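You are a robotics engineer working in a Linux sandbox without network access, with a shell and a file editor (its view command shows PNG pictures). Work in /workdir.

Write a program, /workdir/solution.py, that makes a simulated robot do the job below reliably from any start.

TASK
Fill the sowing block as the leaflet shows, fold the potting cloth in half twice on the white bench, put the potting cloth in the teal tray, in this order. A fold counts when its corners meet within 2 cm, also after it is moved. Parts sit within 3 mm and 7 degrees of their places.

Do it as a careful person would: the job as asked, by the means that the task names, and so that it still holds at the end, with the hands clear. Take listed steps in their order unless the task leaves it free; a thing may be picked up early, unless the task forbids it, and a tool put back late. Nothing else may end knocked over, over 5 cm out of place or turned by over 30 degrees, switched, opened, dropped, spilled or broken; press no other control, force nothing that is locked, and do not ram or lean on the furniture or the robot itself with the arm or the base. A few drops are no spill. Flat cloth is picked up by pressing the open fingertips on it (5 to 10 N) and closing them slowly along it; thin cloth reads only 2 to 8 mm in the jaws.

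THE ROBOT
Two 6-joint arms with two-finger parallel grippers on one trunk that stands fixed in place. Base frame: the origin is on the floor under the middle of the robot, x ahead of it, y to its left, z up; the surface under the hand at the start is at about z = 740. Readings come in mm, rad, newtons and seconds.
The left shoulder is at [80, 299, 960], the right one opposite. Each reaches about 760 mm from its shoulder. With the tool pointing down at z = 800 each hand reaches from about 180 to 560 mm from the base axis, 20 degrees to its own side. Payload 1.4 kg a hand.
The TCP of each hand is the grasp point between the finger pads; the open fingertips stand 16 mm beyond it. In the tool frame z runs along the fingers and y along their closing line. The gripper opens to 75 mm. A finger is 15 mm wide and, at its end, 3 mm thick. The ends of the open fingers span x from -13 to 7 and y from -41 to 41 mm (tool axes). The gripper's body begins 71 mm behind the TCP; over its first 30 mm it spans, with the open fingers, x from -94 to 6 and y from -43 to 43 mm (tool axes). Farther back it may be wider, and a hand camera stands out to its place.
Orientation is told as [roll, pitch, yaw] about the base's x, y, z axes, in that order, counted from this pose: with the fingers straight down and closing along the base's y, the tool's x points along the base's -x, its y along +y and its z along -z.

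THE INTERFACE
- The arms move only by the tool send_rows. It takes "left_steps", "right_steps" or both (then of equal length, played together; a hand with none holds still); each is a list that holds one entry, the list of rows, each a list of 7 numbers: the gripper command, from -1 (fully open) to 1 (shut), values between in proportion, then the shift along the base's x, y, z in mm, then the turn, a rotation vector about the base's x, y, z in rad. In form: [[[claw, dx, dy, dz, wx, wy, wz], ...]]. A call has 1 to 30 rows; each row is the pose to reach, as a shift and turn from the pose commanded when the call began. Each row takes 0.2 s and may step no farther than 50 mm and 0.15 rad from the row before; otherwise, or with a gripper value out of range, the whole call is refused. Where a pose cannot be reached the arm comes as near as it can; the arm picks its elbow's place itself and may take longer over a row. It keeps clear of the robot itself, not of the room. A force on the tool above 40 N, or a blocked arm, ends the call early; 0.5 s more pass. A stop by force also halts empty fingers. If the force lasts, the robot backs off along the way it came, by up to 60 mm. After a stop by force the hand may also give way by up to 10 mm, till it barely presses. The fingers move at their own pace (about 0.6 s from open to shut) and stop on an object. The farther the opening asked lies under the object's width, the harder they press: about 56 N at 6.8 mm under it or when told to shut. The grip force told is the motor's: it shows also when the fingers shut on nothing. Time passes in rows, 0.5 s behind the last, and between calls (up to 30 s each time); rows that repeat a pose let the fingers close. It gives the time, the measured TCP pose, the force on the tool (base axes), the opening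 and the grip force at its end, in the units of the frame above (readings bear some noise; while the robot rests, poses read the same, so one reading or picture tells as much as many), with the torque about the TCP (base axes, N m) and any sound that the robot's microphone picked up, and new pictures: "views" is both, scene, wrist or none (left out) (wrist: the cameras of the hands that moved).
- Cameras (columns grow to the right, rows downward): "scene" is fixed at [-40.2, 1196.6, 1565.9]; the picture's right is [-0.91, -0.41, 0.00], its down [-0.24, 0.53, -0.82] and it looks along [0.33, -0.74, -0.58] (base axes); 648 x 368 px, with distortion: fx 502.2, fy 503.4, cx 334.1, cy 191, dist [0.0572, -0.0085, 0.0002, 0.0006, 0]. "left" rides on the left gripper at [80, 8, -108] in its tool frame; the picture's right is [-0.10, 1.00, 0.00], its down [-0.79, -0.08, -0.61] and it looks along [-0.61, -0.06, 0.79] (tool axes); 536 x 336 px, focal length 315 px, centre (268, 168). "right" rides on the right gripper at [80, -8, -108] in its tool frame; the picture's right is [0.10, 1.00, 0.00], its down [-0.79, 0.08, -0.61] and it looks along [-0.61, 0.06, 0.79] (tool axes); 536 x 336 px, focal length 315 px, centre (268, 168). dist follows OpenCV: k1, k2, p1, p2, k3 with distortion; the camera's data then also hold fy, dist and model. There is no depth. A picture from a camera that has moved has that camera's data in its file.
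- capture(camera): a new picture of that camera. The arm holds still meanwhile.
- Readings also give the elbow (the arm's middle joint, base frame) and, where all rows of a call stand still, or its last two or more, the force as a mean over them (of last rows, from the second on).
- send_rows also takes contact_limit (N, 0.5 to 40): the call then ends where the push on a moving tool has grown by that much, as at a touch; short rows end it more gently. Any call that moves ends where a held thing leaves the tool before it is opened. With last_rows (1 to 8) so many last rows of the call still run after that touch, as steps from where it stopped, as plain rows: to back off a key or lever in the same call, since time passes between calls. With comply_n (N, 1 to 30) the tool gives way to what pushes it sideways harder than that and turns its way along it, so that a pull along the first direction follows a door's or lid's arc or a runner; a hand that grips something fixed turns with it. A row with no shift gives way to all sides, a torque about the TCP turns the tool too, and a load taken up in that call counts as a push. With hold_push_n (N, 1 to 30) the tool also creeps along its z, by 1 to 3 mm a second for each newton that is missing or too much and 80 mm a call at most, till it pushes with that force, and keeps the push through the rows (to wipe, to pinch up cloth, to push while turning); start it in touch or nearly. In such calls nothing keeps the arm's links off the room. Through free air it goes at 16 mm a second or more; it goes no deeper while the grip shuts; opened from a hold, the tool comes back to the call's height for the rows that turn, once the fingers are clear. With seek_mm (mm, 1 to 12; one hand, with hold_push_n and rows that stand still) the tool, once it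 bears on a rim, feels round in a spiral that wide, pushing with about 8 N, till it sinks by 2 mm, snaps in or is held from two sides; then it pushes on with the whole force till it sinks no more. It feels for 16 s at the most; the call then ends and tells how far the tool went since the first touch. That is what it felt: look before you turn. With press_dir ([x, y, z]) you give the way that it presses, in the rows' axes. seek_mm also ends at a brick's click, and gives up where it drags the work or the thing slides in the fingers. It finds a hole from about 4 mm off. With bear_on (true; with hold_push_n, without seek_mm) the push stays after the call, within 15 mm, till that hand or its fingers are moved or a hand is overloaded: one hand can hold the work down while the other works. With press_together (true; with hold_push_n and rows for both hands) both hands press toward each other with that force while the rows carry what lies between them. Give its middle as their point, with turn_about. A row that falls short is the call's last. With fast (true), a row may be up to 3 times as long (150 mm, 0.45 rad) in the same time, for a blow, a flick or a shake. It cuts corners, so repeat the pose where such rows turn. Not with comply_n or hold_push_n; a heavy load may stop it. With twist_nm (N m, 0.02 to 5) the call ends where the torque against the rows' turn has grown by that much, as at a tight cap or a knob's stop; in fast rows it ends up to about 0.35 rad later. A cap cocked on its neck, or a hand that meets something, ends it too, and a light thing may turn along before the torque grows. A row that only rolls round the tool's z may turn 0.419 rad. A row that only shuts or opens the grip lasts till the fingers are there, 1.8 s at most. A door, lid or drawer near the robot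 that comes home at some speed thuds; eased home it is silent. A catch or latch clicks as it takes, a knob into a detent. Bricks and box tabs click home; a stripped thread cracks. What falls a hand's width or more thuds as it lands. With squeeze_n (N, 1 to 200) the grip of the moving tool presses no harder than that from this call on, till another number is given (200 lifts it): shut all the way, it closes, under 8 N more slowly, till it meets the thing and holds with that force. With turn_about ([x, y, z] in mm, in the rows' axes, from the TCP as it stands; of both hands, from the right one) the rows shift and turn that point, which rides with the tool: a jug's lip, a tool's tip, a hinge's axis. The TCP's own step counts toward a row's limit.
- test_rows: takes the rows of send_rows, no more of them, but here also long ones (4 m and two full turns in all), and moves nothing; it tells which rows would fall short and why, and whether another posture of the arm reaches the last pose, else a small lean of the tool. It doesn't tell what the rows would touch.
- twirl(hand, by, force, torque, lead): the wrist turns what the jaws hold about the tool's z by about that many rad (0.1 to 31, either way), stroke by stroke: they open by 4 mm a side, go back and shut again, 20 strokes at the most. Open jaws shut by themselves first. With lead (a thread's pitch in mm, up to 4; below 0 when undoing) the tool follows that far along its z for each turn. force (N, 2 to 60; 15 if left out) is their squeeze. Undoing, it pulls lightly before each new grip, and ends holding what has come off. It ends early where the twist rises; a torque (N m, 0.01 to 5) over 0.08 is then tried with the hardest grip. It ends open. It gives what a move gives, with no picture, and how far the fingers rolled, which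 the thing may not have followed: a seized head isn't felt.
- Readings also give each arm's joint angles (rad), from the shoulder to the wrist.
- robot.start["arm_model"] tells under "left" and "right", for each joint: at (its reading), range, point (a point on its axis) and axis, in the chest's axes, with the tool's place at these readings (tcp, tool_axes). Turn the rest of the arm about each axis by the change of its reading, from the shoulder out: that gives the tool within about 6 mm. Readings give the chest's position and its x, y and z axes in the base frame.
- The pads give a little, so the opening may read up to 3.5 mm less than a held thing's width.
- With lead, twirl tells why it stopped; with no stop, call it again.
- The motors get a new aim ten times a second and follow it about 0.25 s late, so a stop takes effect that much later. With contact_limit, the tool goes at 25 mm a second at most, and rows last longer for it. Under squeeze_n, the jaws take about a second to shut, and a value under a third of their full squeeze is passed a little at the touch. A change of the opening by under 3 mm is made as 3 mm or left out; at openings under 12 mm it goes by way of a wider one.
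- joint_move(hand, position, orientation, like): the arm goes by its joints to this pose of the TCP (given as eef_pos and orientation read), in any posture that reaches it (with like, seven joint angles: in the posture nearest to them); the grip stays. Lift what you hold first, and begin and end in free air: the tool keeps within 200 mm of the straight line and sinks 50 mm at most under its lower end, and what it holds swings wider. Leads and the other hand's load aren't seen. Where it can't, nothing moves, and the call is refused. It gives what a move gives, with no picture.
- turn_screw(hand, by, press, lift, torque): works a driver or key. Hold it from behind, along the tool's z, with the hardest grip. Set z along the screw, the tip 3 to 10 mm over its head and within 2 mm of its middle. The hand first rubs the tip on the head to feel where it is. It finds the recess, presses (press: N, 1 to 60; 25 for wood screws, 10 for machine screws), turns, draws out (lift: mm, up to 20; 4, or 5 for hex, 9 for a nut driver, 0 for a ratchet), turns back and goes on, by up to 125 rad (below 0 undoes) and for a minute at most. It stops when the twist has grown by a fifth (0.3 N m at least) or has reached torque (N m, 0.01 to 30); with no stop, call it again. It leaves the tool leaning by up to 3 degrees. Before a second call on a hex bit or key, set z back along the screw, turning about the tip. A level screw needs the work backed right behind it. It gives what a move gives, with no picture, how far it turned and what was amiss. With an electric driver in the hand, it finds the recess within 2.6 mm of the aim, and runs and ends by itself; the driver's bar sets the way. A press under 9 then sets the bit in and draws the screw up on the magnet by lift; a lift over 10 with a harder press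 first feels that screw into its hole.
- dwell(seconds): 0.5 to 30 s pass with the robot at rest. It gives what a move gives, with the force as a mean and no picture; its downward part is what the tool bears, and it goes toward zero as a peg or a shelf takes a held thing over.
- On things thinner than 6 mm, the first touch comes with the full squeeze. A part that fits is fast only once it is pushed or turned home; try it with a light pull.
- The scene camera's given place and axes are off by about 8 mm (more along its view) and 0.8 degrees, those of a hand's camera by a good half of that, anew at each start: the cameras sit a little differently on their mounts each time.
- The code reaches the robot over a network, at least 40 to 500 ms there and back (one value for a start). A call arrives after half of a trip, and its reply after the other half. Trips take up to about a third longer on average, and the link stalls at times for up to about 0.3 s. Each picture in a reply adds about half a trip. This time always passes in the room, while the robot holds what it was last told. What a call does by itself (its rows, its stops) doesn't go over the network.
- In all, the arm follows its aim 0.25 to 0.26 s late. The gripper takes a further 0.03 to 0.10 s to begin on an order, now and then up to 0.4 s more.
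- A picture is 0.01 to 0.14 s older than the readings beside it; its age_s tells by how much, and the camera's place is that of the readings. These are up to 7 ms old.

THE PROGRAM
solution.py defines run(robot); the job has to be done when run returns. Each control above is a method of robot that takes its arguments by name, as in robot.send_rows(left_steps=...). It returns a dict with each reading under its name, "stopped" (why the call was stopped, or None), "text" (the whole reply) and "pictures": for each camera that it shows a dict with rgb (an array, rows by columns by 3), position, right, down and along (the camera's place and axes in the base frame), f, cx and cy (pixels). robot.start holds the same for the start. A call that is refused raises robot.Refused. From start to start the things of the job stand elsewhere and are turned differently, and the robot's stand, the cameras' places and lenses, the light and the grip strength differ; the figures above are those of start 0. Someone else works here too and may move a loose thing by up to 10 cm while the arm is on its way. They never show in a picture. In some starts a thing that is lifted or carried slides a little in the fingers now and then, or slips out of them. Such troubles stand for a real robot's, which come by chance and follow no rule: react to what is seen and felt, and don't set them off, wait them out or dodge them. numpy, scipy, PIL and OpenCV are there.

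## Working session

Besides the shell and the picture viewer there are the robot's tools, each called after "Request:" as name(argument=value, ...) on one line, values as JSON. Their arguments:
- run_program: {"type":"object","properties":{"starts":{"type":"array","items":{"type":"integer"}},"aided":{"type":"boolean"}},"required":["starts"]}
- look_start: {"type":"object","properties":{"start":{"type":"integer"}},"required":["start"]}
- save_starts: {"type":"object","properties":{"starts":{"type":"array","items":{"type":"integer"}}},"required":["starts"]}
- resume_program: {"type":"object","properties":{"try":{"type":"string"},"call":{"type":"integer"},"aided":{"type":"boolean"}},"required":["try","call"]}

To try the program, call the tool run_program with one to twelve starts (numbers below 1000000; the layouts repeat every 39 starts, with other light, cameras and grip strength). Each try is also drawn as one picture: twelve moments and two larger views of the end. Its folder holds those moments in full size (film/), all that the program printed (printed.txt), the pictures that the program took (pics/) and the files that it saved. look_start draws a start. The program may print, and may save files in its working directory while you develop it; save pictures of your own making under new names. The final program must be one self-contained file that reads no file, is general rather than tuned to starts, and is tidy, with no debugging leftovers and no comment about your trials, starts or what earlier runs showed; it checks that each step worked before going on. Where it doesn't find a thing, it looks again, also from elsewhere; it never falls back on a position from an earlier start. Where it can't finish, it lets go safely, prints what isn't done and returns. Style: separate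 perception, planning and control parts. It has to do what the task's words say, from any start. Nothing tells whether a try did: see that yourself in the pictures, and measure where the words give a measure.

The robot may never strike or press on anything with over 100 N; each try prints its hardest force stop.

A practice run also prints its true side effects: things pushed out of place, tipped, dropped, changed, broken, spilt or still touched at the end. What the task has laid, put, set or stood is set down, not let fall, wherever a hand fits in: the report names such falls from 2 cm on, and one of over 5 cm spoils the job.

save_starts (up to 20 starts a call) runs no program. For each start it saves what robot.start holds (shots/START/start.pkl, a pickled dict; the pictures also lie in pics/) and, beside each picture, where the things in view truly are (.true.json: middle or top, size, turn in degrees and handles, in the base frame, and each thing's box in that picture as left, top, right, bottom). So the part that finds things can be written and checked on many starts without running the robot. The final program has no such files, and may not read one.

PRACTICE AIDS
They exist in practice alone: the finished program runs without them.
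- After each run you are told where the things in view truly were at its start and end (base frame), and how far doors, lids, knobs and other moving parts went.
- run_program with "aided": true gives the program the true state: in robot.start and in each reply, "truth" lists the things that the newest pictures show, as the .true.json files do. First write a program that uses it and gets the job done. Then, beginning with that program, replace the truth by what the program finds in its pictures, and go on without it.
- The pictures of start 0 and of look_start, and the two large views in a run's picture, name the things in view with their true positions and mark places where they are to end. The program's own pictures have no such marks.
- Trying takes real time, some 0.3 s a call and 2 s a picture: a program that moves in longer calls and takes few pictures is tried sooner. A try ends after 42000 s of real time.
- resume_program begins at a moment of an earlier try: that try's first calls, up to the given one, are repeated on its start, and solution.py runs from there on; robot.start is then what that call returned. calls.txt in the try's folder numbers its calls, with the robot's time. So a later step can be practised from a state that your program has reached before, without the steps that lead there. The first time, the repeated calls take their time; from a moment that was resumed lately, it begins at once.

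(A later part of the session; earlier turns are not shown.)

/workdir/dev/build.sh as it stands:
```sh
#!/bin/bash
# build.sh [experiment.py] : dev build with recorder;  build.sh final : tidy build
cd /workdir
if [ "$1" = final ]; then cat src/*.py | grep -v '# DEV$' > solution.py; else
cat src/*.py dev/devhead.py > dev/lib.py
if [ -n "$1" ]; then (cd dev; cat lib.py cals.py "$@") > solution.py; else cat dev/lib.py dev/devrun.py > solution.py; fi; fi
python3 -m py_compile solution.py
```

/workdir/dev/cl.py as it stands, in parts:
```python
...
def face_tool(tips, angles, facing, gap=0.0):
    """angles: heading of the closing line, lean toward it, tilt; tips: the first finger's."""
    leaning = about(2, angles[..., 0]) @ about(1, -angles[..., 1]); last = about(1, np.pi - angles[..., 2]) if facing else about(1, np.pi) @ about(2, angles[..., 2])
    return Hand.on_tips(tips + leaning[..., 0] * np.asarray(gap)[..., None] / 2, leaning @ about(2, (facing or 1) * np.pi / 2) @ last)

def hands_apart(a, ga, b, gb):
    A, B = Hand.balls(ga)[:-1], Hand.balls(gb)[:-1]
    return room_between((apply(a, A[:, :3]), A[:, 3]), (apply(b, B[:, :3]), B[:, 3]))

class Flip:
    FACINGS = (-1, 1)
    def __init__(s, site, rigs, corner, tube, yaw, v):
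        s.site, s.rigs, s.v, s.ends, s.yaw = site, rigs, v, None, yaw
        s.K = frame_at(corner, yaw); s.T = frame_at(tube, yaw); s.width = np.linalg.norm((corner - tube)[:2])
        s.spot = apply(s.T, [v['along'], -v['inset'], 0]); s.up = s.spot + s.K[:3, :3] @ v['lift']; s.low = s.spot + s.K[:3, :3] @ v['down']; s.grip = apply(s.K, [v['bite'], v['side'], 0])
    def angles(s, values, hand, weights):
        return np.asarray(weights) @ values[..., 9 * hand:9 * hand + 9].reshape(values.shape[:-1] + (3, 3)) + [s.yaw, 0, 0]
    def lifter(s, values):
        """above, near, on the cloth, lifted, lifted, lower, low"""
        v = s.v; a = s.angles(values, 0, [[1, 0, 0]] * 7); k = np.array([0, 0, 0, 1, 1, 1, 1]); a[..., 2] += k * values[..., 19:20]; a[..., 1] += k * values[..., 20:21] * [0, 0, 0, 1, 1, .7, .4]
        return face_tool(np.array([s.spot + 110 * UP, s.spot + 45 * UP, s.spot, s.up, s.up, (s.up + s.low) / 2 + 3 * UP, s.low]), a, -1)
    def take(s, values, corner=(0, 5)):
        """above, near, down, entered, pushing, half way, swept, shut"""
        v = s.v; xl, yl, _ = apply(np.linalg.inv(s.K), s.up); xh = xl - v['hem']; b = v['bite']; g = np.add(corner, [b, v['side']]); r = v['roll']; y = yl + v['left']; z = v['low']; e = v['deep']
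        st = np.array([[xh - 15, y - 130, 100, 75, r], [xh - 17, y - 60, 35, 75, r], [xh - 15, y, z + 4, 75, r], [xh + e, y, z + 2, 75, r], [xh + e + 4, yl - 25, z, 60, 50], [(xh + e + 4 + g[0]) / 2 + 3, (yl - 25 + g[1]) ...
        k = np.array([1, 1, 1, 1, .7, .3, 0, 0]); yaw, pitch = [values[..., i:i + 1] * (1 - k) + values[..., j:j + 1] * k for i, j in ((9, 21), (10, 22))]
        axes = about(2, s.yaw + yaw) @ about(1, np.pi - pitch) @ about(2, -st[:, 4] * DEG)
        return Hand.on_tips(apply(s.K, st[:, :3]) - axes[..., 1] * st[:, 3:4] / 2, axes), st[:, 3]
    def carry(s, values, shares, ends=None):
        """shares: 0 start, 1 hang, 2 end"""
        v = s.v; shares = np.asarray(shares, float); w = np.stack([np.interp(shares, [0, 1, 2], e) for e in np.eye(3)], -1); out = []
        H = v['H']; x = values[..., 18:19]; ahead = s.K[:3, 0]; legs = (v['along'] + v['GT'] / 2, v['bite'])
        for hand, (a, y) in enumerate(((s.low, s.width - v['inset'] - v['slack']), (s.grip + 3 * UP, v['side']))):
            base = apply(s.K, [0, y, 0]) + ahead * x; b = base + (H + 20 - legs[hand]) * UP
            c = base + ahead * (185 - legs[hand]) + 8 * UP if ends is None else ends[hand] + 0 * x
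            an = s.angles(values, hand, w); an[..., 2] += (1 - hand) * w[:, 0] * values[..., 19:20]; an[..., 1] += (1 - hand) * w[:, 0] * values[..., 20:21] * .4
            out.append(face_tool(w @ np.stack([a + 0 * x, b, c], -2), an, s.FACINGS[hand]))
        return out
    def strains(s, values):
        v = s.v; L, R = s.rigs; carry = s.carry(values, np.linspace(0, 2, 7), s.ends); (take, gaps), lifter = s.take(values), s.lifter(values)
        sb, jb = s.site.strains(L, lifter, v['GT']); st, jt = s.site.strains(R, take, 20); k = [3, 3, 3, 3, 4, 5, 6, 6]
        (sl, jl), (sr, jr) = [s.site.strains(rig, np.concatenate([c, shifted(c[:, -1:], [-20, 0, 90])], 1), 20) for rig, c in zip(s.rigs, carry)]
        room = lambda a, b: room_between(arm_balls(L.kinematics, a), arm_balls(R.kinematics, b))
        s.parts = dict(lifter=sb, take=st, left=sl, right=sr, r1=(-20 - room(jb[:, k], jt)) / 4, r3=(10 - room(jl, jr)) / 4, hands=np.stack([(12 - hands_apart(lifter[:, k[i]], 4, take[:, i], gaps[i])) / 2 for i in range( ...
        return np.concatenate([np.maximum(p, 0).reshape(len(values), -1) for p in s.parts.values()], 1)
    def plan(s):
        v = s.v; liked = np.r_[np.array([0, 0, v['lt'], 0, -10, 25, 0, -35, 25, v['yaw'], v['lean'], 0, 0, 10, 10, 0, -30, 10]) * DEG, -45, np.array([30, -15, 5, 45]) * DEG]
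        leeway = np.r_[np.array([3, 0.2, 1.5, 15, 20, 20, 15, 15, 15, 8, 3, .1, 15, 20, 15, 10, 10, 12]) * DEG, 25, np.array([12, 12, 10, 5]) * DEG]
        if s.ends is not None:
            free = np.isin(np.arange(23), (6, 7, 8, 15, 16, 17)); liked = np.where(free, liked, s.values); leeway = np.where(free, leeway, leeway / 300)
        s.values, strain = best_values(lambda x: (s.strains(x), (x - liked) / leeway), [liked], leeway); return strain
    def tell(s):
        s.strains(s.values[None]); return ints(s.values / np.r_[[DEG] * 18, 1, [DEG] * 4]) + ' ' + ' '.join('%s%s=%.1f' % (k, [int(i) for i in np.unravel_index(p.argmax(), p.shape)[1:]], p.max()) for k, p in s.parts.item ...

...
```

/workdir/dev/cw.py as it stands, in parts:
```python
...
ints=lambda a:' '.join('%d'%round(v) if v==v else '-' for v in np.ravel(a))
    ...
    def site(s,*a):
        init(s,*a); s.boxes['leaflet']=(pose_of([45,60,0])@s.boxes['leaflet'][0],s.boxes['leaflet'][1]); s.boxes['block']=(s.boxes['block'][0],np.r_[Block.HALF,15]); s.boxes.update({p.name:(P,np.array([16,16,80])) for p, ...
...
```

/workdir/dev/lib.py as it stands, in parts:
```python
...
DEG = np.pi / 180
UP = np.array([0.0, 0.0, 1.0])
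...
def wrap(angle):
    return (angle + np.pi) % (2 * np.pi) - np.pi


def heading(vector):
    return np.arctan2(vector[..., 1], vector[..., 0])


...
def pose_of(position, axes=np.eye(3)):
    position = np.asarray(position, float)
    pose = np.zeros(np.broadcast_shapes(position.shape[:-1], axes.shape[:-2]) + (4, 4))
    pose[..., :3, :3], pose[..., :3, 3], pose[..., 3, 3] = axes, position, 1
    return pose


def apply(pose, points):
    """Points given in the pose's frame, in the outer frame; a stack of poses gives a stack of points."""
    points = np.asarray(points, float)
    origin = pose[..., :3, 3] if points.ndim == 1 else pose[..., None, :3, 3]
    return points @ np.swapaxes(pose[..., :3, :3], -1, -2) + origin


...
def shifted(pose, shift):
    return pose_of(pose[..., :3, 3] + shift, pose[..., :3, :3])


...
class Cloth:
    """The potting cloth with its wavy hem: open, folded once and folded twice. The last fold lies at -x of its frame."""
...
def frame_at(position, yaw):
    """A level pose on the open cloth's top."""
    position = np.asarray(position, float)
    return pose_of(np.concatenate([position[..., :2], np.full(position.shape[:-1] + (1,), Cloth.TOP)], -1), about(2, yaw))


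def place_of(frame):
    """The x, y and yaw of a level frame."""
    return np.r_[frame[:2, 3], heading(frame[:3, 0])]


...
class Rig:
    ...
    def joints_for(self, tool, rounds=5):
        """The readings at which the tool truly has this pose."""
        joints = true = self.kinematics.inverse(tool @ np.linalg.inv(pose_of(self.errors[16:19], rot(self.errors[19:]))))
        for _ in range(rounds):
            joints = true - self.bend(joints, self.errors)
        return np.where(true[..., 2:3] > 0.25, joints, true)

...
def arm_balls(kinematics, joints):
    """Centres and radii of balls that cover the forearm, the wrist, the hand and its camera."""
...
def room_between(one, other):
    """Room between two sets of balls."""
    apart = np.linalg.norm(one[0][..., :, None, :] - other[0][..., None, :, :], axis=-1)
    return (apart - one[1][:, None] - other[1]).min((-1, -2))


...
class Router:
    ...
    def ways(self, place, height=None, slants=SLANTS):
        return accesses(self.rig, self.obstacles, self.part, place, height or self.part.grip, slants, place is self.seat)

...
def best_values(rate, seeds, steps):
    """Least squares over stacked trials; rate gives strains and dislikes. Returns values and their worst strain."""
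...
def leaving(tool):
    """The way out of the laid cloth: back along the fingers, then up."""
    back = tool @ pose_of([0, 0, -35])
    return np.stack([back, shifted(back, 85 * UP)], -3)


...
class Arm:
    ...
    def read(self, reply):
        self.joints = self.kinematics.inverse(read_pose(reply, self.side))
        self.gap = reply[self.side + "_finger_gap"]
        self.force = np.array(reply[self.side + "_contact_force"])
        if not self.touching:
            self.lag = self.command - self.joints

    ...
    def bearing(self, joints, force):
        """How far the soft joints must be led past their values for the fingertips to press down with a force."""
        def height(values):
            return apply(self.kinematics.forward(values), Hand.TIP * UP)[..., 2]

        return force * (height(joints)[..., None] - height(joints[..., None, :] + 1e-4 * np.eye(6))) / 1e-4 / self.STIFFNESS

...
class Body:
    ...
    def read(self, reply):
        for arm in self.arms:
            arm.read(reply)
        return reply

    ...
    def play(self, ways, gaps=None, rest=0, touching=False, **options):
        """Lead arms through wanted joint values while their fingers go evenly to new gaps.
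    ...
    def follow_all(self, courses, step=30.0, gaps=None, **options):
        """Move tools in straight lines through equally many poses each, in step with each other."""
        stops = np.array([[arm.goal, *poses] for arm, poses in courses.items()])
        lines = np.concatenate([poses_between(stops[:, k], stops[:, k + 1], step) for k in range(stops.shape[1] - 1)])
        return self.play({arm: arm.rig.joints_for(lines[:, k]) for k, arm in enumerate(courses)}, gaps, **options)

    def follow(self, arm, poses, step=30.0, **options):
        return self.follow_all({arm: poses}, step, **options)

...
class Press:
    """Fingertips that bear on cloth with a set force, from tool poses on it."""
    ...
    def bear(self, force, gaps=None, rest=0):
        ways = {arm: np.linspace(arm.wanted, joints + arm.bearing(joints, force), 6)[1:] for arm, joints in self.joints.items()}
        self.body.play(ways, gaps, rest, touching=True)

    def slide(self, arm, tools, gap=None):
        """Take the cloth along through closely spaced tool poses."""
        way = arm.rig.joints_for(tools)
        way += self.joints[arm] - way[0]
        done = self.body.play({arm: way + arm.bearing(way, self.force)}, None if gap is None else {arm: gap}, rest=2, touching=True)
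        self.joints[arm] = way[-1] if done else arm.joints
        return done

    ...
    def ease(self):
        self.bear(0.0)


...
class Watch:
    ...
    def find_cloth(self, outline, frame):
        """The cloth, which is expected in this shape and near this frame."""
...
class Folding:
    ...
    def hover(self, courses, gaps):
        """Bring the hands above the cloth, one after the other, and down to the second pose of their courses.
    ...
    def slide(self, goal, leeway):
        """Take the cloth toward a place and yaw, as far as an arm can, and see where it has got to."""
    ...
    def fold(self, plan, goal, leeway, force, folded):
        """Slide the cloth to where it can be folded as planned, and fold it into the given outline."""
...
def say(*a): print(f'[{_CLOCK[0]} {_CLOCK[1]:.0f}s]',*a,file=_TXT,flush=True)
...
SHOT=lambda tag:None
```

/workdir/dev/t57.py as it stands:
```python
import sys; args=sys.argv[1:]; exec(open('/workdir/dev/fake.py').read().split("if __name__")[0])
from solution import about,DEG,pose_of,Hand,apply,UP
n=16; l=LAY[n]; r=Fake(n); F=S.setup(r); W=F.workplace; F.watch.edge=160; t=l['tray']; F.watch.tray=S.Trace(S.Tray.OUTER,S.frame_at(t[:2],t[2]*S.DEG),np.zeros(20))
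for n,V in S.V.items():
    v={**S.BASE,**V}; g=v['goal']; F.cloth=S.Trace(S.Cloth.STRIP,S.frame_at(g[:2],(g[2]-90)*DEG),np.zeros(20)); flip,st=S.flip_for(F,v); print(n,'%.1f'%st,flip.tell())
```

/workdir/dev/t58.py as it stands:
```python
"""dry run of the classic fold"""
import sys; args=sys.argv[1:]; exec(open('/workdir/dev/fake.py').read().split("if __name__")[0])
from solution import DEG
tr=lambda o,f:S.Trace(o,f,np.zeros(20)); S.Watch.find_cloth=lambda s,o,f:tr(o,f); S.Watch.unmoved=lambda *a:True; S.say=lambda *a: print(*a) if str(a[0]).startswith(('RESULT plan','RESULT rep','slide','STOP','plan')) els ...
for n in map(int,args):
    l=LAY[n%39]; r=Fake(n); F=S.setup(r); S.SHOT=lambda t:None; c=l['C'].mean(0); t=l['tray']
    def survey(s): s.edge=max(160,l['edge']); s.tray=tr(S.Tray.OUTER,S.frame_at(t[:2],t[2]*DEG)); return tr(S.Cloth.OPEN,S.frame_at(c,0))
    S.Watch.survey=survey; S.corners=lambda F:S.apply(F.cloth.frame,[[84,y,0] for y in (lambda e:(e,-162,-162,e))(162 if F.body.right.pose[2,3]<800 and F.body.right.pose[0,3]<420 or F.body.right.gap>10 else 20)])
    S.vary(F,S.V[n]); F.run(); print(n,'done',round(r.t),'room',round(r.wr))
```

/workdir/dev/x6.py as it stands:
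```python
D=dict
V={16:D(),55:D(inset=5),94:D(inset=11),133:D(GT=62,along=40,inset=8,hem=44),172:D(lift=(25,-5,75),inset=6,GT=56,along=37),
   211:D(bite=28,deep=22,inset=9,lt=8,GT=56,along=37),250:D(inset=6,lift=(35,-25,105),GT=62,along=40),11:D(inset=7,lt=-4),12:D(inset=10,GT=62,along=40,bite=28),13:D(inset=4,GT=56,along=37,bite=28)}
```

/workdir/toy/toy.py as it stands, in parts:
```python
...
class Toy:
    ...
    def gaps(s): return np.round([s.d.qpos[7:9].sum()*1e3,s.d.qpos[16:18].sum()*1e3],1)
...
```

```bash
cd /workdir/dev; python3 - <<'E'
s=open('cl.py').read()
head=s[:s.index('class Flip:')]
body='''class Flip:
    """left hand at the open corner, right hand at the tube"""
    FACINGS = (-1, 1)
    def __init__(s, site, rigs, corner, width, yaw, v):
        s.site, s.rigs, s.v, s.ends, s.yaw, s.width = site, rigs, v, None, yaw, width
        s.K = frame_at(corner, yaw); s.gaps = (v['G'], v['GT']); s.ys = (-v['side'], v['inset'] - width); s.firsts = (v['over'] + 1.2, v['along'])
        s.legs = [f + g for f, g in zip(s.firsts, s.gaps)]
    def angles(s, values, hand, weights):
        return np.asarray(weights) @ values[..., 9 * hand:9 * hand + 9].reshape(values.shape[:-1] + (3, 3)) + [s.yaw, 0, 0]
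    def pinch(s, values):
        """above, near, on the cloth"""
        return [face_tool(apply(s.K, [[s.firsts[h] + s.gaps[h] / 2, s.ys[h] + (25, -25)[h] * (z > 50), z] for z in (110, 45, 0)]), s.angles(values, h, [[1, 0, 0]] * 3), s.FACINGS[h]) for h in (0, 1)]
    def carry(s, values, shares, ends=None, gap=0.):
        """shares: 0 start, 1 hang, 2 end"""
        v = s.v; shares = np.asarray(shares, float); w = np.stack([np.interp(shares, [0, 1, 2], e) for e in np.eye(3)], -1); out = []; x = values[..., 18:19]; ahead = s.K[:3, 0]
        knots = [0, .15, 1, 1.35, 1.7, 2]; p = np.stack([np.interp(shares, knots, e) for e in np.eye(6)], -1)
        for h in (0, 1):
            y = s.ys[h] + h * v['slack']; a = apply(s.K, [s.legs[h] + v['extra'], s.ys[h], 0]) + 0 * x; R = v['H'] - s.legs[h]; base = apply(s.K, [0, y, 0]) + ahead * x
            c = base + ahead * (200 - s.legs[h]) + 8 * UP if ends is None else ends[h] + 0 * x; fold = c - ahead * (162 - s.legs[h]) - 8 * UP; r = 150 - s.legs[h]
            pts = [a, a + 18 * UP - 8 * ahead + (y - s.ys[h]) * s.K[:3, 1], base + R * UP, fold + .25 * r * ahead + .97 * r * UP, fold + .8 * r * ahead + .58 * r * UP, c]
            out.append(face_tool(p @ np.stack(pts, -2), s.angles(values, h, w), s.FACINGS[h], -gap))
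        return out
    def strains(s, values):
        v = s.v; L, R = s.rigs; carry, pinch = s.carry(values, [0, .5, 1, 1.35, 1.7, 2], s.ends), s.pinch(values); opened = s.carry(values, [2], s.ends, v['open'])
        tools = [np.concatenate([p, c, o, leaving(o[:, 0])], 1) for p, c, o in zip(pinch, carry, opened)]
        (sl, jl), (sr, jr) = [s.site.strains(rig, t, 30) for rig, t in zip(s.rigs, tools)]
        s.parts = dict(left=sl, right=sr, arms=(12 - room_between(arm_balls(L.kinematics, jl), arm_balls(R.kinematics, jr))) / 4, hands=(14 - hands_apart(tools[0][:, 1:], 20, tools[1][:, 1:], 20)) / 2)
        return np.concatenate([np.maximum(p, 0).reshape(len(values), -1) for p in s.parts.values()], 1)
    def plan(s):
        v = s.v; a, b = v['tilts']; liked = np.r_[np.array([0, 0, a, 0, -5, a, 0, -v['lean'], a, 0, 0, b, 0, -5, b, 0, -v['lean'], b]) * DEG, -45]
        leeway = np.r_[np.array([3, .1, 6, 10, 15, 6, 6, 6, 6] * 2) * DEG, 25]
        if s.ends is not None:
            free = np.isin(np.arange(19), (6, 7, 8, 15, 16, 17)); liked = np.where(free, liked, s.values); leeway = np.where(free, leeway, leeway / 300)
        s.values, strain = best_values(lambda x: (s.strains(x), np.c_[(x - liked) / leeway, (x[:, [8, 17]] - x[:, [2, 11]]) / (5 * DEG)]), [liked], leeway); return strain
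    def tell(s):
        s.strains(s.values[None]); return ints(s.values / np.r_[[DEG] * 18, 1]) + ' ' + ' '.join('%s%s=%.1f' % (k, [int(i) for i in np.unravel_index(p.argmax(), p.shape)[1:]], p.max()) for k, p in s.parts.items() if p.max() > .7)

def drift_pinch(press, drifts):
    b = press.body; tools = {arm: arm.rig.tool(j) for arm, j in press.joints.items()}; first = {arm: arm.opening for arm in tools}; base = dict(press.joints); offs = {arm: base[arm] - arm.rig.joints_for(t) for arm, t in tools.items()}
    for _ in range(4):
        count = max(1, int(max(arm.opening for arm in tools) / 5)); ways = {}
        for arm, tool in tools.items():
            share = 1 - np.linspace(arm.opening, 0, count + 1)[1:] / first[arm]
            ways[arm] = arm.rig.joints_for(shifted(tool, share[:, None] * drifts[arm])) + offs[arm]
        done = b.play({arm: way + arm.bearing(way, press.force) for arm, way in ways.items()}, dict.fromkeys(ways, 0.0), rest=3, touching=True, squeeze_n=200)
        press.joints = {arm: arm.rig.joints_for(shifted(t, drifts[arm] * (1 if done else 1 - arm.gap / first[arm]))) + offs[arm] for arm, t in tools.items()}
        if done: break
        press.bear(press.force, {arm: arm.gap for arm in ways}, rest=1)

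BASE = dict(G=44, over=4, side=18, along=12, GT=50, inset=13, F=12, extra=3, tilts=(22, 12), lean=35, slack=8, H=170, short=0, open=36, goal=(527, -106, 0))
def corners(F): return np.array(F.robot.T['potting cloth']['own_corners'])
def flip_for(F, v, corner=None):
    c = F.cloth; P = apply(np.linalg.inv(c.frame), c.points); K = apply(c.frame, [P[4, 0], P[5, 1] + 2, 0]); T = apply(c.frame, [P[10, 0], P[9, 1], 0])
    if corner is not None: say('RESULT seen', ints(K - corner)); K = corner
    flip = Flip(F.watch.site, F.rigs, K, (K - T) @ c.frame[:3, 0], heading(-c.frame[:3, 1]), v); return flip, flip.plan()
def classic(F, v):
    b = F.body; L, R = b.arms; goal = np.array([*v['goal'][:2], (v['goal'][2] + 90) * DEG])
    for attempt in range(4):
        miss = place_of(F.cloth.frame) - goal
        if abs(wrap(miss[2])) < 10 * DEG and np.abs(miss[:2]).max() < 18: break
        F.slide(goal, [12, 12, 5 * DEG])
    flip, strain = flip_for(F, v, corners(F)[0]); x = flip.values; say('RESULT plan %.1f' % strain, flip.tell())
    if strain > 3: return
    fmt = lambda P: ' '.join(ints(p).replace(' ', ',') for p in P); rel = lambda fr, idx: fmt(apply(np.linalg.inv(fr), corners(F)[idx])); near, far = [0, 3], [1, 2]; flat = rel(flip.K, [0, 3, 1, 2])
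    pinch = dict(zip(b.arms, flip.pinch(x))); F.hover({a: p[:2] for a, p in pinch.items()}, flip.gaps)
    press = Press(b, {a: p[2] for a, p in pinch.items()}, v['F']); SHOT('press'); at = ints(apply(np.linalg.inv(flip.K), apply(L.pose, [0, flip.gaps[0] / 2 + 1.2, 16]) * .5 + apply(L.pose, [0, -flip.gaps[0] / 2 - 1.2, 16]) * .5) - [flip.gaps[0] / 2 + 1.2, 0, 0])
    drift_pinch(press, {a: flip.K[:3, 0] * (g / 2 + v['extra']) for a, g in zip(b.arms, flip.gaps)}); press.ease()
    go = lambda sh, ends=None, **k: b.follow_all(dict(zip(b.arms, flip.carry(x, sh, ends))), 20, **k)
    go([0.15], touching=True, rest=1); SHOT('pinched'); say('RESULT flat', flat, 'A at', at, 'pinched', L.gap, R.gap, rel(flip.K, [0, 3, 1, 2]))
    if min(L.gap, R.gap) < .7: return
    held = lambda: fmt((corners(F)[near] - apply(L.pose, 16 * UP)) @ flip.K[:3, :3])
    go(np.linspace(0.3, 1, 6), rest=1); SHOT('hang'); say('RESULT hang', L.gap, R.gap, held(), 'far', rel(flip.K, far))
    def ends():
        E = frame_at(corners(F)[far].mean(0), flip.yaw); return [apply(E, [-flip.legs[h] - v['short'], flip.ys[h] + h * v['slack'], 8]) for h in (0, 1)]
    e = flip.ends = ends(); strain = flip.plan(); x = flip.values; say('RESULT replan %.1f' % strain, flip.tell()[14:]); go(np.linspace(1.1, 1.7, 7), e, rest=1); SHOT('in'); mid = rel(flip.K, far)
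    e = ends(); go(np.linspace(1.8, 2, 3), e, rest=1); SHOT('laid'); say('RESULT mid', mid, 'laid', rel(flip.K, [0, 3, 1, 2]))
    opened = [flip.carry(x, [2], e, g) for g in np.linspace(0, v['open'], 5)[1:]]
    for h in (1, 0):
        arm = b.arms[h]; b.play({arm: arm.rig.joints_for(np.array([o[h][0] for o in opened]))}, {arm: v['open']}, rest=1, touching=True)
        if h == 0: SHOT('over'); say('RESULT open', rel(flip.K, [0, 3, 1, 2]))
        b.follow(arm, leaving(arm.goal), 8)
    E = frame_at(corners(F)[far].mean(0), flip.yaw)
    F.cloth = F.watch.find_cloth(Cloth.PACKET, E @ pose_of([-81, -85, 0])); SHOT('fold')
def vary(F, v):
    def run():
        F.cloth = F.watch.survey(); SHOT('start'); edge = F.watch.edge
        F.fold(first_fold, np.array([max(edge + 180, 460), -40, 0]), [15, 100, 8 * DEG], 12, Cloth.STRIP); classic(F, {**BASE, **v})
    F.run = run
'''
open('cm.py','w').write(head+body)
open('x6.py','w').write('''D=dict
V={16:D(),55:D(G=36),94:D(G=52),133:D(over=2),172:D(G=36,over=2,side=12),211:D(over=6),250:D(G=40,side=28,over=5),11:D(G=40,lean=45),12:D(G=30,over=3),13:D(G=40,extra=8,F=16)}
''')
s=open('t57.py').read().replace('g[2]-90','g[2]+90'); open('t57.py','w').write(s)
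E
cd ..; dev/build.sh cw.py cm.py x6.py; cd dev; python3 t57.py | head -4; sed -i 's/S.corners=lambda F:.*$/S.corners=lambda F:S.apply(F.cloth.frame,[[84,y,0] for y in (lambda e:(162,e,e,162))(-162 if F.body.right.pose[2,3]<800 and F.body.right.pose[0,3]<420 or F.body.right.gap>10 else 0)])/' t58.py; python3 t58.py 16 12
```

```text
16 0.4 0 0 28 2 -10 27 7 -26 29 0 0 15 0 -2 18 -3 -27 15 -103 
55 0.4 0 0 29 2 -4 27 7 -26 30 0 0 16 -1 -8 17 -3 -27 15 -105 
94 0.5 0 0 28 1 -1 27 6 -27 29 0 0 16 -5 -13 17 -3 -26 15 -101 
133 0.4 0 0 28 2 -10 27 7 -26 30 0 0 15 0 -1 17 -3 -27 15 -104 
plan 0.2 [308, -75, 1, 13, 12, 13, 12, 0, 0, 13, 1, 19, 20]
slide 1 0.1 [ 526.53 -106.22   88.55  -31.12  -63.04  -12.36    2.02   32.52]
RESULT plan 0.4 0 0 28 2 -10 27 7 -26 30 0 0 15 -1 -2 18 -3 -27 15 -105 
CLOSE 37 1 3 5 |CLOSE 38 0 13 6 |RESULT replan 0.7 7 13 -18 34 0 0 15 -1 -2 18 -6 -20 17 -105 left[11, 2]=0.7
16 done 110 room 5
plan 0.3 [318, -76, 1, 20, 13, 20, 13, 12, 6, 10, 7, 20, 20]
slide 1 1.0 [ 532.87 -103.52   86.96  -22.46  -72.4   -25.68    3.     36.75]
RESULT plan 0.7 0 0 24 -1 -3 26 6 -20 27 0 0 17 1 -10 18 -6 -22 18 -108 left[11, 2]=0.7
CLOSE 82 1 3 9 |RESULT replan 0.8 6 13 -12 33 0 0 17 1 -10 18 -7 -14 19 -108 left[11, 2]=0.8
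12 done 112 room 9
```

Request:
run_program(starts=[16,55,94,133,172,211,250,11,12,13], aided=true)

```text
start 16: the program ran to its end; ended at 272 s after 169 calls; force stops 0; side effects: none; picture: runs/053_start16/film.png
truly, at the start (base frame, mm): sowing block middle [499.0, 247.0, 754.0], turned -96.0 degrees; red seed tube middle [197.0, 170.0, 769.0], turned -68.0 degrees; yellow seed tube middle [308.0, 392.0, 769.0], turned 50.0 degrees; blue seed tube middle [356.0, 390.0, 769.0], turned -172.0 degrees; green seed tube middle [210.0, 452.0, 769.0], turned -107.0 degrees; purple seed tube middle [184.0, 294.0, 769.0], turned -54.0 degrees; soil tamper middle [307.0, 143.0, 775.0], turned 129.0 degrees; dust blower middle [359.0, 301.0, 782.0], turned -43.0 degrees; leaf brush middle [221.0, 356.0, 781.0], turned 102.0 degrees; dropper bottle middle [277.0, 293.0, 780.0], turned -9.0 degrees; seedling dibber middle [312.0, 219.0, 784.0], turned -116.0 degrees; potting cloth middle [379.0, -95.0, 741.0], its own corners [[187.0, 54.0, 742.0], [221.0, -268.0, 741.0], [562.0, -238.0, 741.0], [528.0, 84.0, 741.0]], 100% lying open; white bench top [498.0, -50.0, 740.0], turned -90.0 degrees; teal tray top [497.0, -458.0, 744.0], turned -101.0 degrees
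truly, at the end (base frame, mm): sowing block middle [499.0, 247.0, 754.0], turned -96.0 degrees; red seed tube middle [197.0, 170.0, 769.0], turned -68.0 degrees; yellow seed tube middle [308.0, 392.0, 769.0], turned 50.0 degrees; blue seed tube middle [356.0, 390.0, 769.0], turned -172.0 degrees; green seed tube middle [210.0, 452.0, 769.0], turned -107.0 degrees; purple seed tube middle [184.0, 294.0, 769.0], turned -54.0 degrees; soil tamper middle [307.0, 143.0, 775.0], turned 129.0 degrees; dust blower middle [359.0, 301.0, 782.0], turned -43.0 degrees; leaf brush middle [221.0, 356.0, 781.0], turned 102.0 degrees; dropper bottle middle [277.0, 293.0, 780.0], turned -9.0 degrees; seedling dibber middle [312.0, 219.0, 784.0], turned -116.0 degrees; potting cloth middle [383.0, -119.0, 747.0], its own corners [[292.0, -130.0, 763.0], [485.0, -49.0, 741.0], [462.0, -29.0, 741.0], [445.0, -40.0, 761.0]], 28% lying open; white bench top [498.0, -50.0, 740.0], turned -90.0 degrees; teal tray top [497.0, -458.0, 744.0], turned -101.0 degrees

start 55: the program ran to its end; ended at 266 s after 163 calls; force stops 0; side effects: none; picture: runs/053_start55/film.png
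truly, at the start (base frame, mm): sowing block middle [499.0, 247.0, 754.0], turned -96.0 degrees; red seed tube middle [197.0, 170.0, 769.0], turned -68.0 degrees; yellow seed tube middle [308.0, 392.0, 769.0], turned 50.0 degrees; blue seed tube middle [356.0, 390.0, 769.0], turned -172.0 degrees; green seed tube middle [210.0, 452.0, 769.0], turned -107.0 degrees; purple seed tube middle [184.0, 294.0, 769.0], turned -54.0 degrees; soil tamper middle [307.0, 143.0, 775.0], turned 129.0 degrees; dust blower middle [359.0, 301.0, 782.0], turned -43.0 degrees; leaf brush middle [221.0, 356.0, 781.0], turned 102.0 degrees; dropper bottle middle [277.0, 293.0, 780.0], turned -9.0 degrees; seedling dibber middle [312.0, 219.0, 784.0], turned -116.0 degrees; potting cloth middle [379.0, -95.0, 741.0], its own corners [[187.0, 54.0, 742.0], [221.0, -268.0, 741.0], [562.0, -238.0, 741.0], [528.0, 84.0, 741.0]], 100% lying open; white bench top [498.0, -50.0, 740.0], turned -90.0 degrees; sowing leaflet middle [720.0, 210.0, 873.0], turned -87.0 degrees
truly, at the end (base frame, mm): sowing block middle [499.0, 247.0, 754.0], turned -96.0 degrees; yellow seed tube middle [308.0, 392.0, 769.0], turned 50.0 degrees; blue seed tube middle [356.0, 390.0, 769.0], turned -172.0 degrees; green seed tube middle [210.0, 452.0, 769.0], turned -107.0 degrees; purple seed tube middle [184.0, 294.0, 769.0], turned -54.0 degrees; soil tamper middle [307.0, 143.0, 775.0], turned 129.0 degrees; dust blower middle [359.0, 301.0, 782.0], turned -43.0 degrees; leaf brush middle [221.0, 356.0, 781.0], turned 102.0 degrees; dropper bottle middle [277.0, 293.0, 780.0], turned -9.0 degrees; seedling dibber middle [312.0, 219.0, 784.0], turned -116.0 degrees; potting cloth middle [396.0, -117.0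, 747.0], its own corners [[301.0, -138.0, 741.0], [481.0, -33.0, 741.0], [482.0, -32.0, 743.0], [458.0, -34.0, 760.0]], 28% lying open; white bench top [498.0, -50.0, 740.0], turned -90.0 degrees; teal tray top [497.0, -458.0, 744.0], turned -101.0 degrees

start 94: the program ran to its end; ended at 266 s after 168 calls; force stops 0; side effects: none; picture: runs/053_start94/film.png
truly, at the start (base frame, mm): sowing block middle [499.0, 247.0, 754.0], turned -96.0 degrees; red seed tube middle [197.0, 170.0, 769.0], turned -68.0 degrees; yellow seed tube middle [308.0, 392.0, 769.0], turned 50.0 degrees; blue seed tube middle [356.0, 390.0, 769.0], turned -172.0 degrees; green seed tube middle [210.0, 452.0, 769.0], turned -107.0 degrees; purple seed tube middle [184.0, 294.0, 769.0], turned -54.0 degrees; soil tamper middle [307.0, 143.0, 775.0], turned 129.0 degrees; dust blower middle [359.0, 301.0, 782.0], turned -43.0 degrees; leaf brush middle [221.0, 356.0, 781.0], turned 102.0 degrees; dropper bottle middle [277.0, 293.0, 780.0], turned -9.0 degrees; seedling dibber middle [312.0, 219.0, 784.0], turned -116.0 degrees; potting cloth middle [379.0, -95.0, 741.0], its own corners [[187.0, 54.0, 742.0], [221.0, -268.0, 741.0], [562.0, -238.0, 741.0], [528.0, 84.0, 741.0]], 100% lying open; white bench top [498.0, -50.0, 740.0], turned -90.0 degrees
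truly, at the end (base frame, mm): sowing block middle [499.0, 247.0, 754.0], turned -96.0 degrees; red seed tube middle [197.0, 170.0, 769.0], turned -68.0 degrees; yellow seed tube middle [308.0, 392.0, 769.0], turned 50.0 degrees; green seed tube middle [210.0, 452.0, 769.0], turned -107.0 degrees; purple seed tube middle [184.0, 294.0, 769.0], turned -54.0 degrees; soil tamper middle [307.0, 143.0, 775.0], turned 129.0 degrees; dust blower middle [359.0, 301.0, 782.0], turned -43.0 degrees; leaf brush middle [221.0, 356.0, 781.0], turned 102.0 degrees; dropper bottle middle [277.0, 293.0, 780.0], turned -9.0 degrees; seedling dibber middle [312.0, 219.0, 784.0], turned -116.0 degrees; potting cloth middle [398.0, -106.0, 745.0], its own corners [[410.0, -20.0, 745.0], [483.0, -28.0, 741.0], [484.0, -27.0, 743.0], [418.0, -28.0, 761.0]], 27% lying open; white bench top [498.0, -50.0, 740.0], turned -90.0 degrees; teal tray middle [497.0, -458.0, 752.0], turned -101.0 degrees

start 133: the program ran to its end; ended at 325 s after 171 calls; force stops 0; side effects: none; picture: runs/053_start133/film.png
truly, at the start (base frame, mm): sowing block middle [499.0, 247.0, 754.0], turned -96.0 degrees; red seed tube middle [197.0, 170.0, 769.0], turned -68.0 degrees; yellow seed tube middle [308.0, 392.0, 769.0], turned 50.0 degrees; blue seed tube middle [356.0, 390.0, 769.0], turned -172.0 degrees; green seed tube middle [210.0, 452.0, 769.0], turned -107.0 degrees; purple seed tube middle [184.0, 294.0, 769.0], turned -54.0 degrees; soil tamper middle [307.0, 143.0, 775.0], turned 129.0 degrees; dust blower middle [359.0, 301.0, 782.0], turned -43.0 degrees; leaf brush middle [221.0, 356.0, 781.0], turned 102.0 degrees; dropper bottle middle [277.0,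 293.0, 780.0], turned -9.0 degrees; seedling dibber middle [312.0, 219.0, 784.0], turned -116.0 degrees; potting cloth middle [379.0, -95.0, 741.0], its own corners [[187.0, 54.0, 742.0], [221.0, -268.0, 741.0], [562.0, -238.0, 741.0], [528.0, 84.0, 741.0]], 100% lying open; white bench top [498.0, -50.0, 740.0], turned -90.0 degrees; teal tray top [497.0, -458.0, 744.0], turned -101.0 degrees
truly, at the end (base frame, mm): sowing block middle [499.0, 247.0, 754.0], turned -96.0 degrees; yellow seed tube middle [308.0, 392.0, 769.0], turned 50.0 degrees; blue seed tube middle [356.0, 390.0, 769.0], turned -172.0 degrees; green seed tube middle [210.0, 452.0, 769.0], turned -107.0 degrees; purple seed tube middle [184.0, 294.0, 769.0], turned -54.0 degrees; soil tamper middle [307.0, 143.0, 775.0], turned 129.0 degrees; dust blower middle [359.0, 301.0, 782.0], turned -43.0 degrees; leaf brush middle [221.0, 356.0, 781.0], turned 102.0 degrees; dropper bottle middle [277.0, 293.0, 780.0], turned -9.0 degrees; seedling dibber middle [312.0, 219.0, 784.0], turned -116.0 degrees; potting cloth middle [383.0, -104.0, 748.0], its own corners [[289.0, -126.0, 742.0], [475.0, -25.0, 741.0], [469.0, -15.0, 742.0], [444.0, -24.0, 759.0]], 28% lying open; white bench top [498.0, -50.0, 740.0], turned -90.0 degrees; teal tray top [497.0, -458.0, 744.0], turned -101.0 degrees; teal tray middle [497.0, -458.0, 752.0], turned -101.0 degrees

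start 172: the program ran to its end; ended at 307 s after 166 calls; force stops 0; side effects: none; picture: runs/053_start172/film.png
truly, at the start (base frame, mm): sowing block middle [499.0, 247.0, 754.0], turned -96.0 degrees; red seed tube middle [197.0, 170.0, 769.0], turned -68.0 degrees; yellow seed tube middle [308.0, 392.0, 769.0], turned 50.0 degrees; blue seed tube middle [356.0, 390.0, 769.0], turned -172.0 degrees; green seed tube middle [210.0, 452.0, 769.0], turned -107.0 degrees; purple seed tube middle [184.0, 294.0, 769.0], turned -54.0 degrees; soil tamper middle [307.0, 143.0, 775.0], turned 129.0 degrees; dust blower middle [359.0, 301.0, 782.0], turned -43.0 degrees; leaf brush middle [221.0, 356.0, 781.0], turned 102.0 degrees; dropper bottle middle [277.0, 293.0, 780.0], turned -9.0 degrees; seedling dibber middle [312.0, 219.0, 784.0], turned -116.0 degrees; potting cloth middle [379.0, -95.0, 741.0], its own corners [[187.0, 54.0, 742.0], [221.0, -268.0, 741.0], [562.0, -238.0, 741.0], [528.0, 84.0, 741.0]], 100% lying open; white bench top [498.0, -50.0, 740.0], turned -90.0 degrees; sowing leaflet middle [720.0, 210.0, 873.0], turned -87.0 degrees
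truly, at the end (base frame, mm): sowing block middle [499.0, 247.0, 754.0], turned -96.0 degrees; red seed tube middle [197.0, 170.0, 769.0], turned -68.0 degrees; yellow seed tube middle [308.0, 392.0, 769.0], turned 50.0 degrees; blue seed tube middle [356.0, 390.0, 769.0], turned -172.0 degrees; green seed tube middle [210.0, 452.0, 769.0], turned -107.0 degrees; purple seed tube middle [184.0, 294.0, 769.0], turned -54.0 degrees; soil tamper middle [307.0, 143.0, 775.0], turned 129.0 degrees; dust blower middle [359.0, 301.0, 782.0], turned -43.0 degrees; leaf brush middle [221.0, 356.0, 781.0], turned 102.0 degrees; dropper bottle middle [277.0, 293.0, 780.0], turned -9.0 degrees; seedling dibber middle [312.0, 219.0, 784.0], turned -116.0 degrees; potting cloth middle [391.0, -102.0, 745.0], its own corners [[418.0, -18.0, 751.0], [477.0, -25.0, 741.0], [479.0, -24.0, 743.0], [434.0, -28.0, 764.0]], 28% lying open; white bench top [498.0, -50.0, 740.0], turned -90.0 degrees; teal tray top [497.0, -458.0, 744.0], turned -101.0 degrees; sowing leaflet middle [720.0, 210.0, 873.0], turned -87.0 degrees

start 211: the program ran to its end; ended at 258 s after 164 calls; force stops 0; side effects: none; picture: runs/053_start211/film.png
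truly, at the start (base frame, mm): sowing block middle [499.0, 247.0, 754.0], turned -96.0 degrees; red seed tube middle [197.0, 170.0, 769.0], turned -68.0 degrees; yellow seed tube middle [308.0, 392.0, 769.0], turned 50.0 degrees; blue seed tube middle [356.0, 390.0, 769.0], turned -172.0 degrees; green seed tube middle [210.0, 452.0, 769.0], turned -107.0 degrees; purple seed tube middle [184.0, 294.0, 769.0], turned -54.0 degrees; soil tamper middle [307.0, 143.0, 775.0], turned 129.0 degrees; dust blower middle [359.0, 301.0, 782.0], turned -43.0 degrees; leaf brush middle [221.0, 356.0, 781.0], turned 102.0 degrees; dropper bottle middle [277.0, 293.0, 780.0], turned -9.0 degrees; seedling dibber middle [312.0, 219.0, 784.0], turned -116.0 degrees; potting cloth middle [379.0, -95.0, 741.0], its own corners [[187.0, 54.0, 742.0], [221.0, -268.0, 741.0], [562.0, -238.0, 741.0], [528.0, 84.0, 741.0]], 100% lying open; white bench top [498.0, -50.0, 740.0], turned -90.0 degrees
truly, at the end (base frame, mm): sowing block middle [499.0, 247.0, 754.0], turned -96.0 degrees; yellow seed tube middle [308.0, 392.0, 769.0], turned 50.0 degrees; blue seed tube middle [356.0, 390.0, 769.0], turned -172.0 degrees; green seed tube middle [210.0, 452.0, 769.0], turned -107.0 degrees; purple seed tube middle [184.0, 294.0, 769.0], turned -54.0 degrees; dust blower middle [359.0, 301.0, 782.0], turned -43.0 degrees; leaf brush middle [221.0, 356.0, 781.0], turned 102.0 degrees; dropper bottle middle [277.0, 293.0, 780.0], turned -9.0 degrees; seedling dibber middle [312.0, 219.0, 784.0], turned -116.0 degrees; potting cloth middle [392.0, -101.0, 746.0], its own corners [[309.0, -90.0, 748.0], [481.0, -22.0, 741.0], [472.0, -16.0, 742.0], [438.0, -26.0, 772.0]], 28% lying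 open; white bench top [498.0, -50.0, 740.0], turned -90.0 degrees; teal tray top [497.0, -458.0, 744.0], turned -101.0 degrees; sowing leaflet middle [720.0, 210.0, 873.0], turned -87.0 degrees

start 250: the program ran to its end; ended at 265 s after 164 calls; force stops 0; side effects: none; picture: runs/053_start250/film.png
truly, at the start (base frame, mm): sowing block middle [499.0, 247.0, 754.0], turned -96.0 degrees; red seed tube middle [197.0, 170.0, 769.0], turned -68.0 degrees; yellow seed tube middle [308.0, 392.0, 769.0], turned 50.0 degrees; blue seed tube middle [356.0, 390.0, 769.0], turned -172.0 degrees; green seed tube middle [210.0, 452.0, 769.0], turned -107.0 degrees; purple seed tube middle [184.0, 294.0, 769.0], turned -54.0 degrees; soil tamper middle [307.0, 143.0, 775.0], turned 129.0 degrees; dust blower middle [359.0, 301.0, 782.0], turned -43.0 degrees; leaf brush middle [221.0, 356.0, 781.0], turned 102.0 degrees; dropper bottle middle [277.0, 293.0, 780.0], turned -9.0 degrees; seedling dibber middle [312.0, 219.0, 784.0], turned -116.0 degrees; potting cloth middle [379.0, -95.0, 741.0], its own corners [[187.0, 54.0, 742.0], [221.0, -268.0, 741.0], [562.0, -238.0, 741.0], [528.0, 84.0, 741.0]], 100% lying open; white bench top [498.0, -50.0, 740.0], turned -90.0 degrees; sowing leaflet middle [720.0, 210.0, 873.0], turned -87.0 degrees
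truly, at the end (base frame, mm): sowing block middle [499.0, 247.0, 754.0], turned -96.0 degrees; red seed tube middle [197.0, 170.0, 769.0], turned -68.0 degrees; yellow seed tube middle [308.0, 392.0, 769.0], turned 50.0 degrees; blue seed tube middle [356.0, 390.0, 769.0], turned -172.0 degrees; green seed tube middle [210.0, 452.0, 769.0], turned -107.0 degrees; purple seed tube middle [184.0, 294.0, 769.0], turned -54.0 degrees; soil tamper middle [307.0, 143.0, 775.0], turned 129.0 degrees; dust blower middle [359.0, 301.0, 782.0], turned -43.0 degrees; leaf brush middle [221.0, 356.0, 781.0], turned 102.0 degrees; dropper bottle middle [277.0, 293.0, 780.0], turned -9.0 degrees; seedling dibber middle [312.0, 219.0, 784.0], turned -116.0 degrees; potting cloth middle [398.0, -118.0, 747.0], its own corners [[307.0, -135.0, 741.0], [489.0, -37.0, 741.0], [490.0, -37.0, 743.0], [469.0, -45.0, 760.0]], 28% lying open; white bench top [498.0, -50.0, 740.0], turned -90.0 degrees; teal tray top [497.0, -458.0, 744.0], turned -101.0 degrees

start 11: the program ran to its end; ended at 309 s after 166 calls; force stops 0; side effects: none; picture: runs/053_start11/film.png
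truly, at the start (base frame, mm): sowing block middle [598.0, 337.0, 754.0], turned -72.0 degrees; red seed tube middle [437.0, 446.0, 769.0], turned 99.0 degrees; yellow seed tube middle [401.0, 359.0, 769.0], turned -3.0 degrees; blue seed tube middle [552.0, 142.0, 769.0], turned 13.0 degrees; green seed tube middle [464.0, 218.0, 769.0], turned -7.0 degrees; purple seed tube middle [344.0, 147.0, 769.0], turned 26.0 degrees; soil tamper middle [332.0, 318.0, 775.0], turned -93.0 degrees; dust blower middle [287.0, 375.0, 782.0], turned 103.0 degrees; leaf brush middle [390.0, 304.0, 781.0], turned -36.0 degrees; dropper bottle middle [473.0, 120.0, 780.0], turned 164.0 degrees; seedling dibber middle [300.0, 211.0, 784.0], turned 17.0 degrees; potting cloth middle [457.0, -96.0, 741.0], its own corners [[272.0, 62.0, 742.0], [291.0, -261.0, 741.0], [634.0, -247.0, 741.0], [614.0, 76.0, 741.0]], 100% lying open; white bench top [598.0, -50.0, 740.0], turned -90.0 degrees; teal tray top [582.0, -432.0, 744.0], turned -78.0 degrees
truly, at the end (base frame, mm): sowing block middle [598.0, 337.0, 754.0], turned -72.0 degrees; red seed tube middle [437.0, 446.0, 769.0], turned 99.0 degrees; blue seed tube middle [552.0, 142.0, 769.0], turned 13.0 degrees; dropper bottle middle [473.0, 120.0, 780.0], turned 164.0 degrees; seedling dibber middle [300.0, 211.0, 784.0], turned 17.0 degrees; potting cloth middle [380.0, -100.0, 747.0], its own corners [[303.0, -120.0, 761.0], [470.0, -27.0, 741.0], [458.0, -5.0, 741.0], [445.0, -13.0, 758.0]], 28% lying open; white bench top [598.0, -50.0, 740.0], turned -90.0 degrees; teal tray top [582.0, -432.0, 744.0], turned -78.0 degrees

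start 12: the program ran to its end; ended at 263 s after 172 calls; force stops 0; side effects: none; picture: runs/053_start12/film.png
truly, at the start (base frame, mm): sowing block middle [676.0, 299.0, 754.0], turned -73.0 degrees; red seed tube middle [481.0, 439.0, 769.0], turned 110.0 degrees; yellow seed tube middle [379.0, 232.0, 769.0], turned 161.0 degrees; blue seed tube middle [474.0, 162.0, 769.0], turned 109.0 degrees; green seed tube middle [332.0, 110.0, 769.0], turned 102.0 degrees; purple seed tube middle [336.0, 291.0, 769.0], turned 71.0 degrees; soil tamper middle [529.0, 166.0, 775.0], turned 84.0 degrees; dust blower middle [478.0, 251.0, 782.0], turned -126.0 degrees; leaf brush middle [537.0, 346.0, 781.0], turned -121.0 degrees; dropper bottle middle [431.0, 111.0, 780.0], turned -172.0 degrees; seedling dibber middle [367.0, 346.0, 784.0], turned 129.0 degrees; potting cloth middle [532.0, -103.0, 741.0], its own corners [[341.0, 47.0, 742.0], [373.0, -275.0, 741.0], [714.0, -247.0, 741.0], [682.0, 75.0, 741.0]], 100% lying open; white bench top [648.0, -50.0, 740.0], turned -90.0 degrees; teal tray top [624.0, -404.0, 744.0], turned -89.0 degrees
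truly, at the end (base frame, mm): sowing block middle [676.0, 299.0, 754.0], turned -73.0 degrees; red seed tube middle [481.0, 439.0, 769.0], turned 110.0 degrees; soil tamper middle [529.0, 166.0, 775.0], turned 84.0 degrees; dust blower middle [478.0, 251.0, 782.0], turned -126.0 degrees; leaf brush middle [537.0, 346.0, 781.0], turned -121.0 degrees; seedling dibber middle [367.0, 346.0, 784.0], turned 129.0 degrees; potting cloth middle [401.0, -99.0, 747.0], its own corners [[320.0, -75.0, 753.0], [494.0, -28.0, 741.0], [487.0, -18.0, 742.0], [461.0, -28.0, 769.0]], 27% lying open; white bench top [648.0, -50.0, 740.0], turned -90.0 degrees; teal tray top [624.0, -404.0, 744.0], turned -89.0 degrees

start 13: the program ran to its end; ended at 418 s after 209 calls; force stops 0; side effects: none; picture: runs/053_start13/film.png
truly, at the start (base frame, mm): sowing block middle [623.0, 280.0, 754.0], turned -88.0 degrees; red seed tube middle [672.0, 474.0, 769.0], turned 107.0 degrees; yellow seed tube middle [474.0, 239.0, 769.0], turned 177.0 degrees; blue seed tube middle [526.0, 207.0, 769.0], turned 41.0 degrees; green seed tube middle [496.0, 316.0, 769.0], turned -158.0 degrees; purple seed tube middle [453.0, 480.0, 769.0], turned 36.0 degrees; soil tamper middle [341.0, 192.0, 775.0], turned -159.0 degrees; dust blower middle [434.0, 379.0, 782.0], turned -24.0 degrees; leaf brush middle [400.0, 163.0, 781.0], turned -118.0 degrees; dropper bottle middle [465.0, 160.0, 780.0], turned 138.0 degrees; seedling dibber middle [386.0, 468.0, 784.0], turned -163.0 degrees; potting cloth middle [562.0, -51.0, 741.0], its own corners [[371.0, 99.0, 742.0], [403.0, -223.0, 741.0], [744.0, -195.0, 741.0], [712.0, 127.0, 741.0]], 100% lying open; white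 bench top [648.0, 0.0, 740.0], turned -90.0 degrees; teal tray top [611.0, -352.0, 744.0], turned -95.0 degrees
truly, at the end (base frame, mm): sowing block middle [623.0, 280.0, 754.0], turned -88.0 degrees; red seed tube middle [672.0, 474.0, 769.0], turned 107.0 degrees; yellow seed tube middle [474.0, 239.0, 769.0], turned 177.0 degrees; blue seed tube middle [526.0, 207.0, 769.0], turned 41.0 degrees; green seed tube middle [496.0, 316.0, 769.0], turned -158.0 degrees; purple seed tube middle [453.0, 480.0, 769.0], turned 36.0 degrees; soil tamper middle [341.0, 192.0, 775.0], turned -159.0 degrees; dust blower middle [434.0, 379.0, 782.0], turned -24.0 degrees; leaf brush middle [400.0, 163.0, 781.0], turned -118.0 degrees; dropper bottle middle [465.0, 160.0, 780.0], turned 138.0 degrees; potting cloth middle [391.0, -93.0, 747.0], its own corners [[299.0, -97.0, 741.0], [485.0, -16.0, 741.0], [473.0, -3.0, 741.0], [416.0, -11.0, 751.0]], 28% lying open; white bench top [648.0, 0.0, 740.0], turned -90.0 degrees; teal tray top [611.0, -352.0, 744.0], turned -95.0 degrees; teal tray middle [611.0, -352.0, 752.0], turned -95.0 degrees
```

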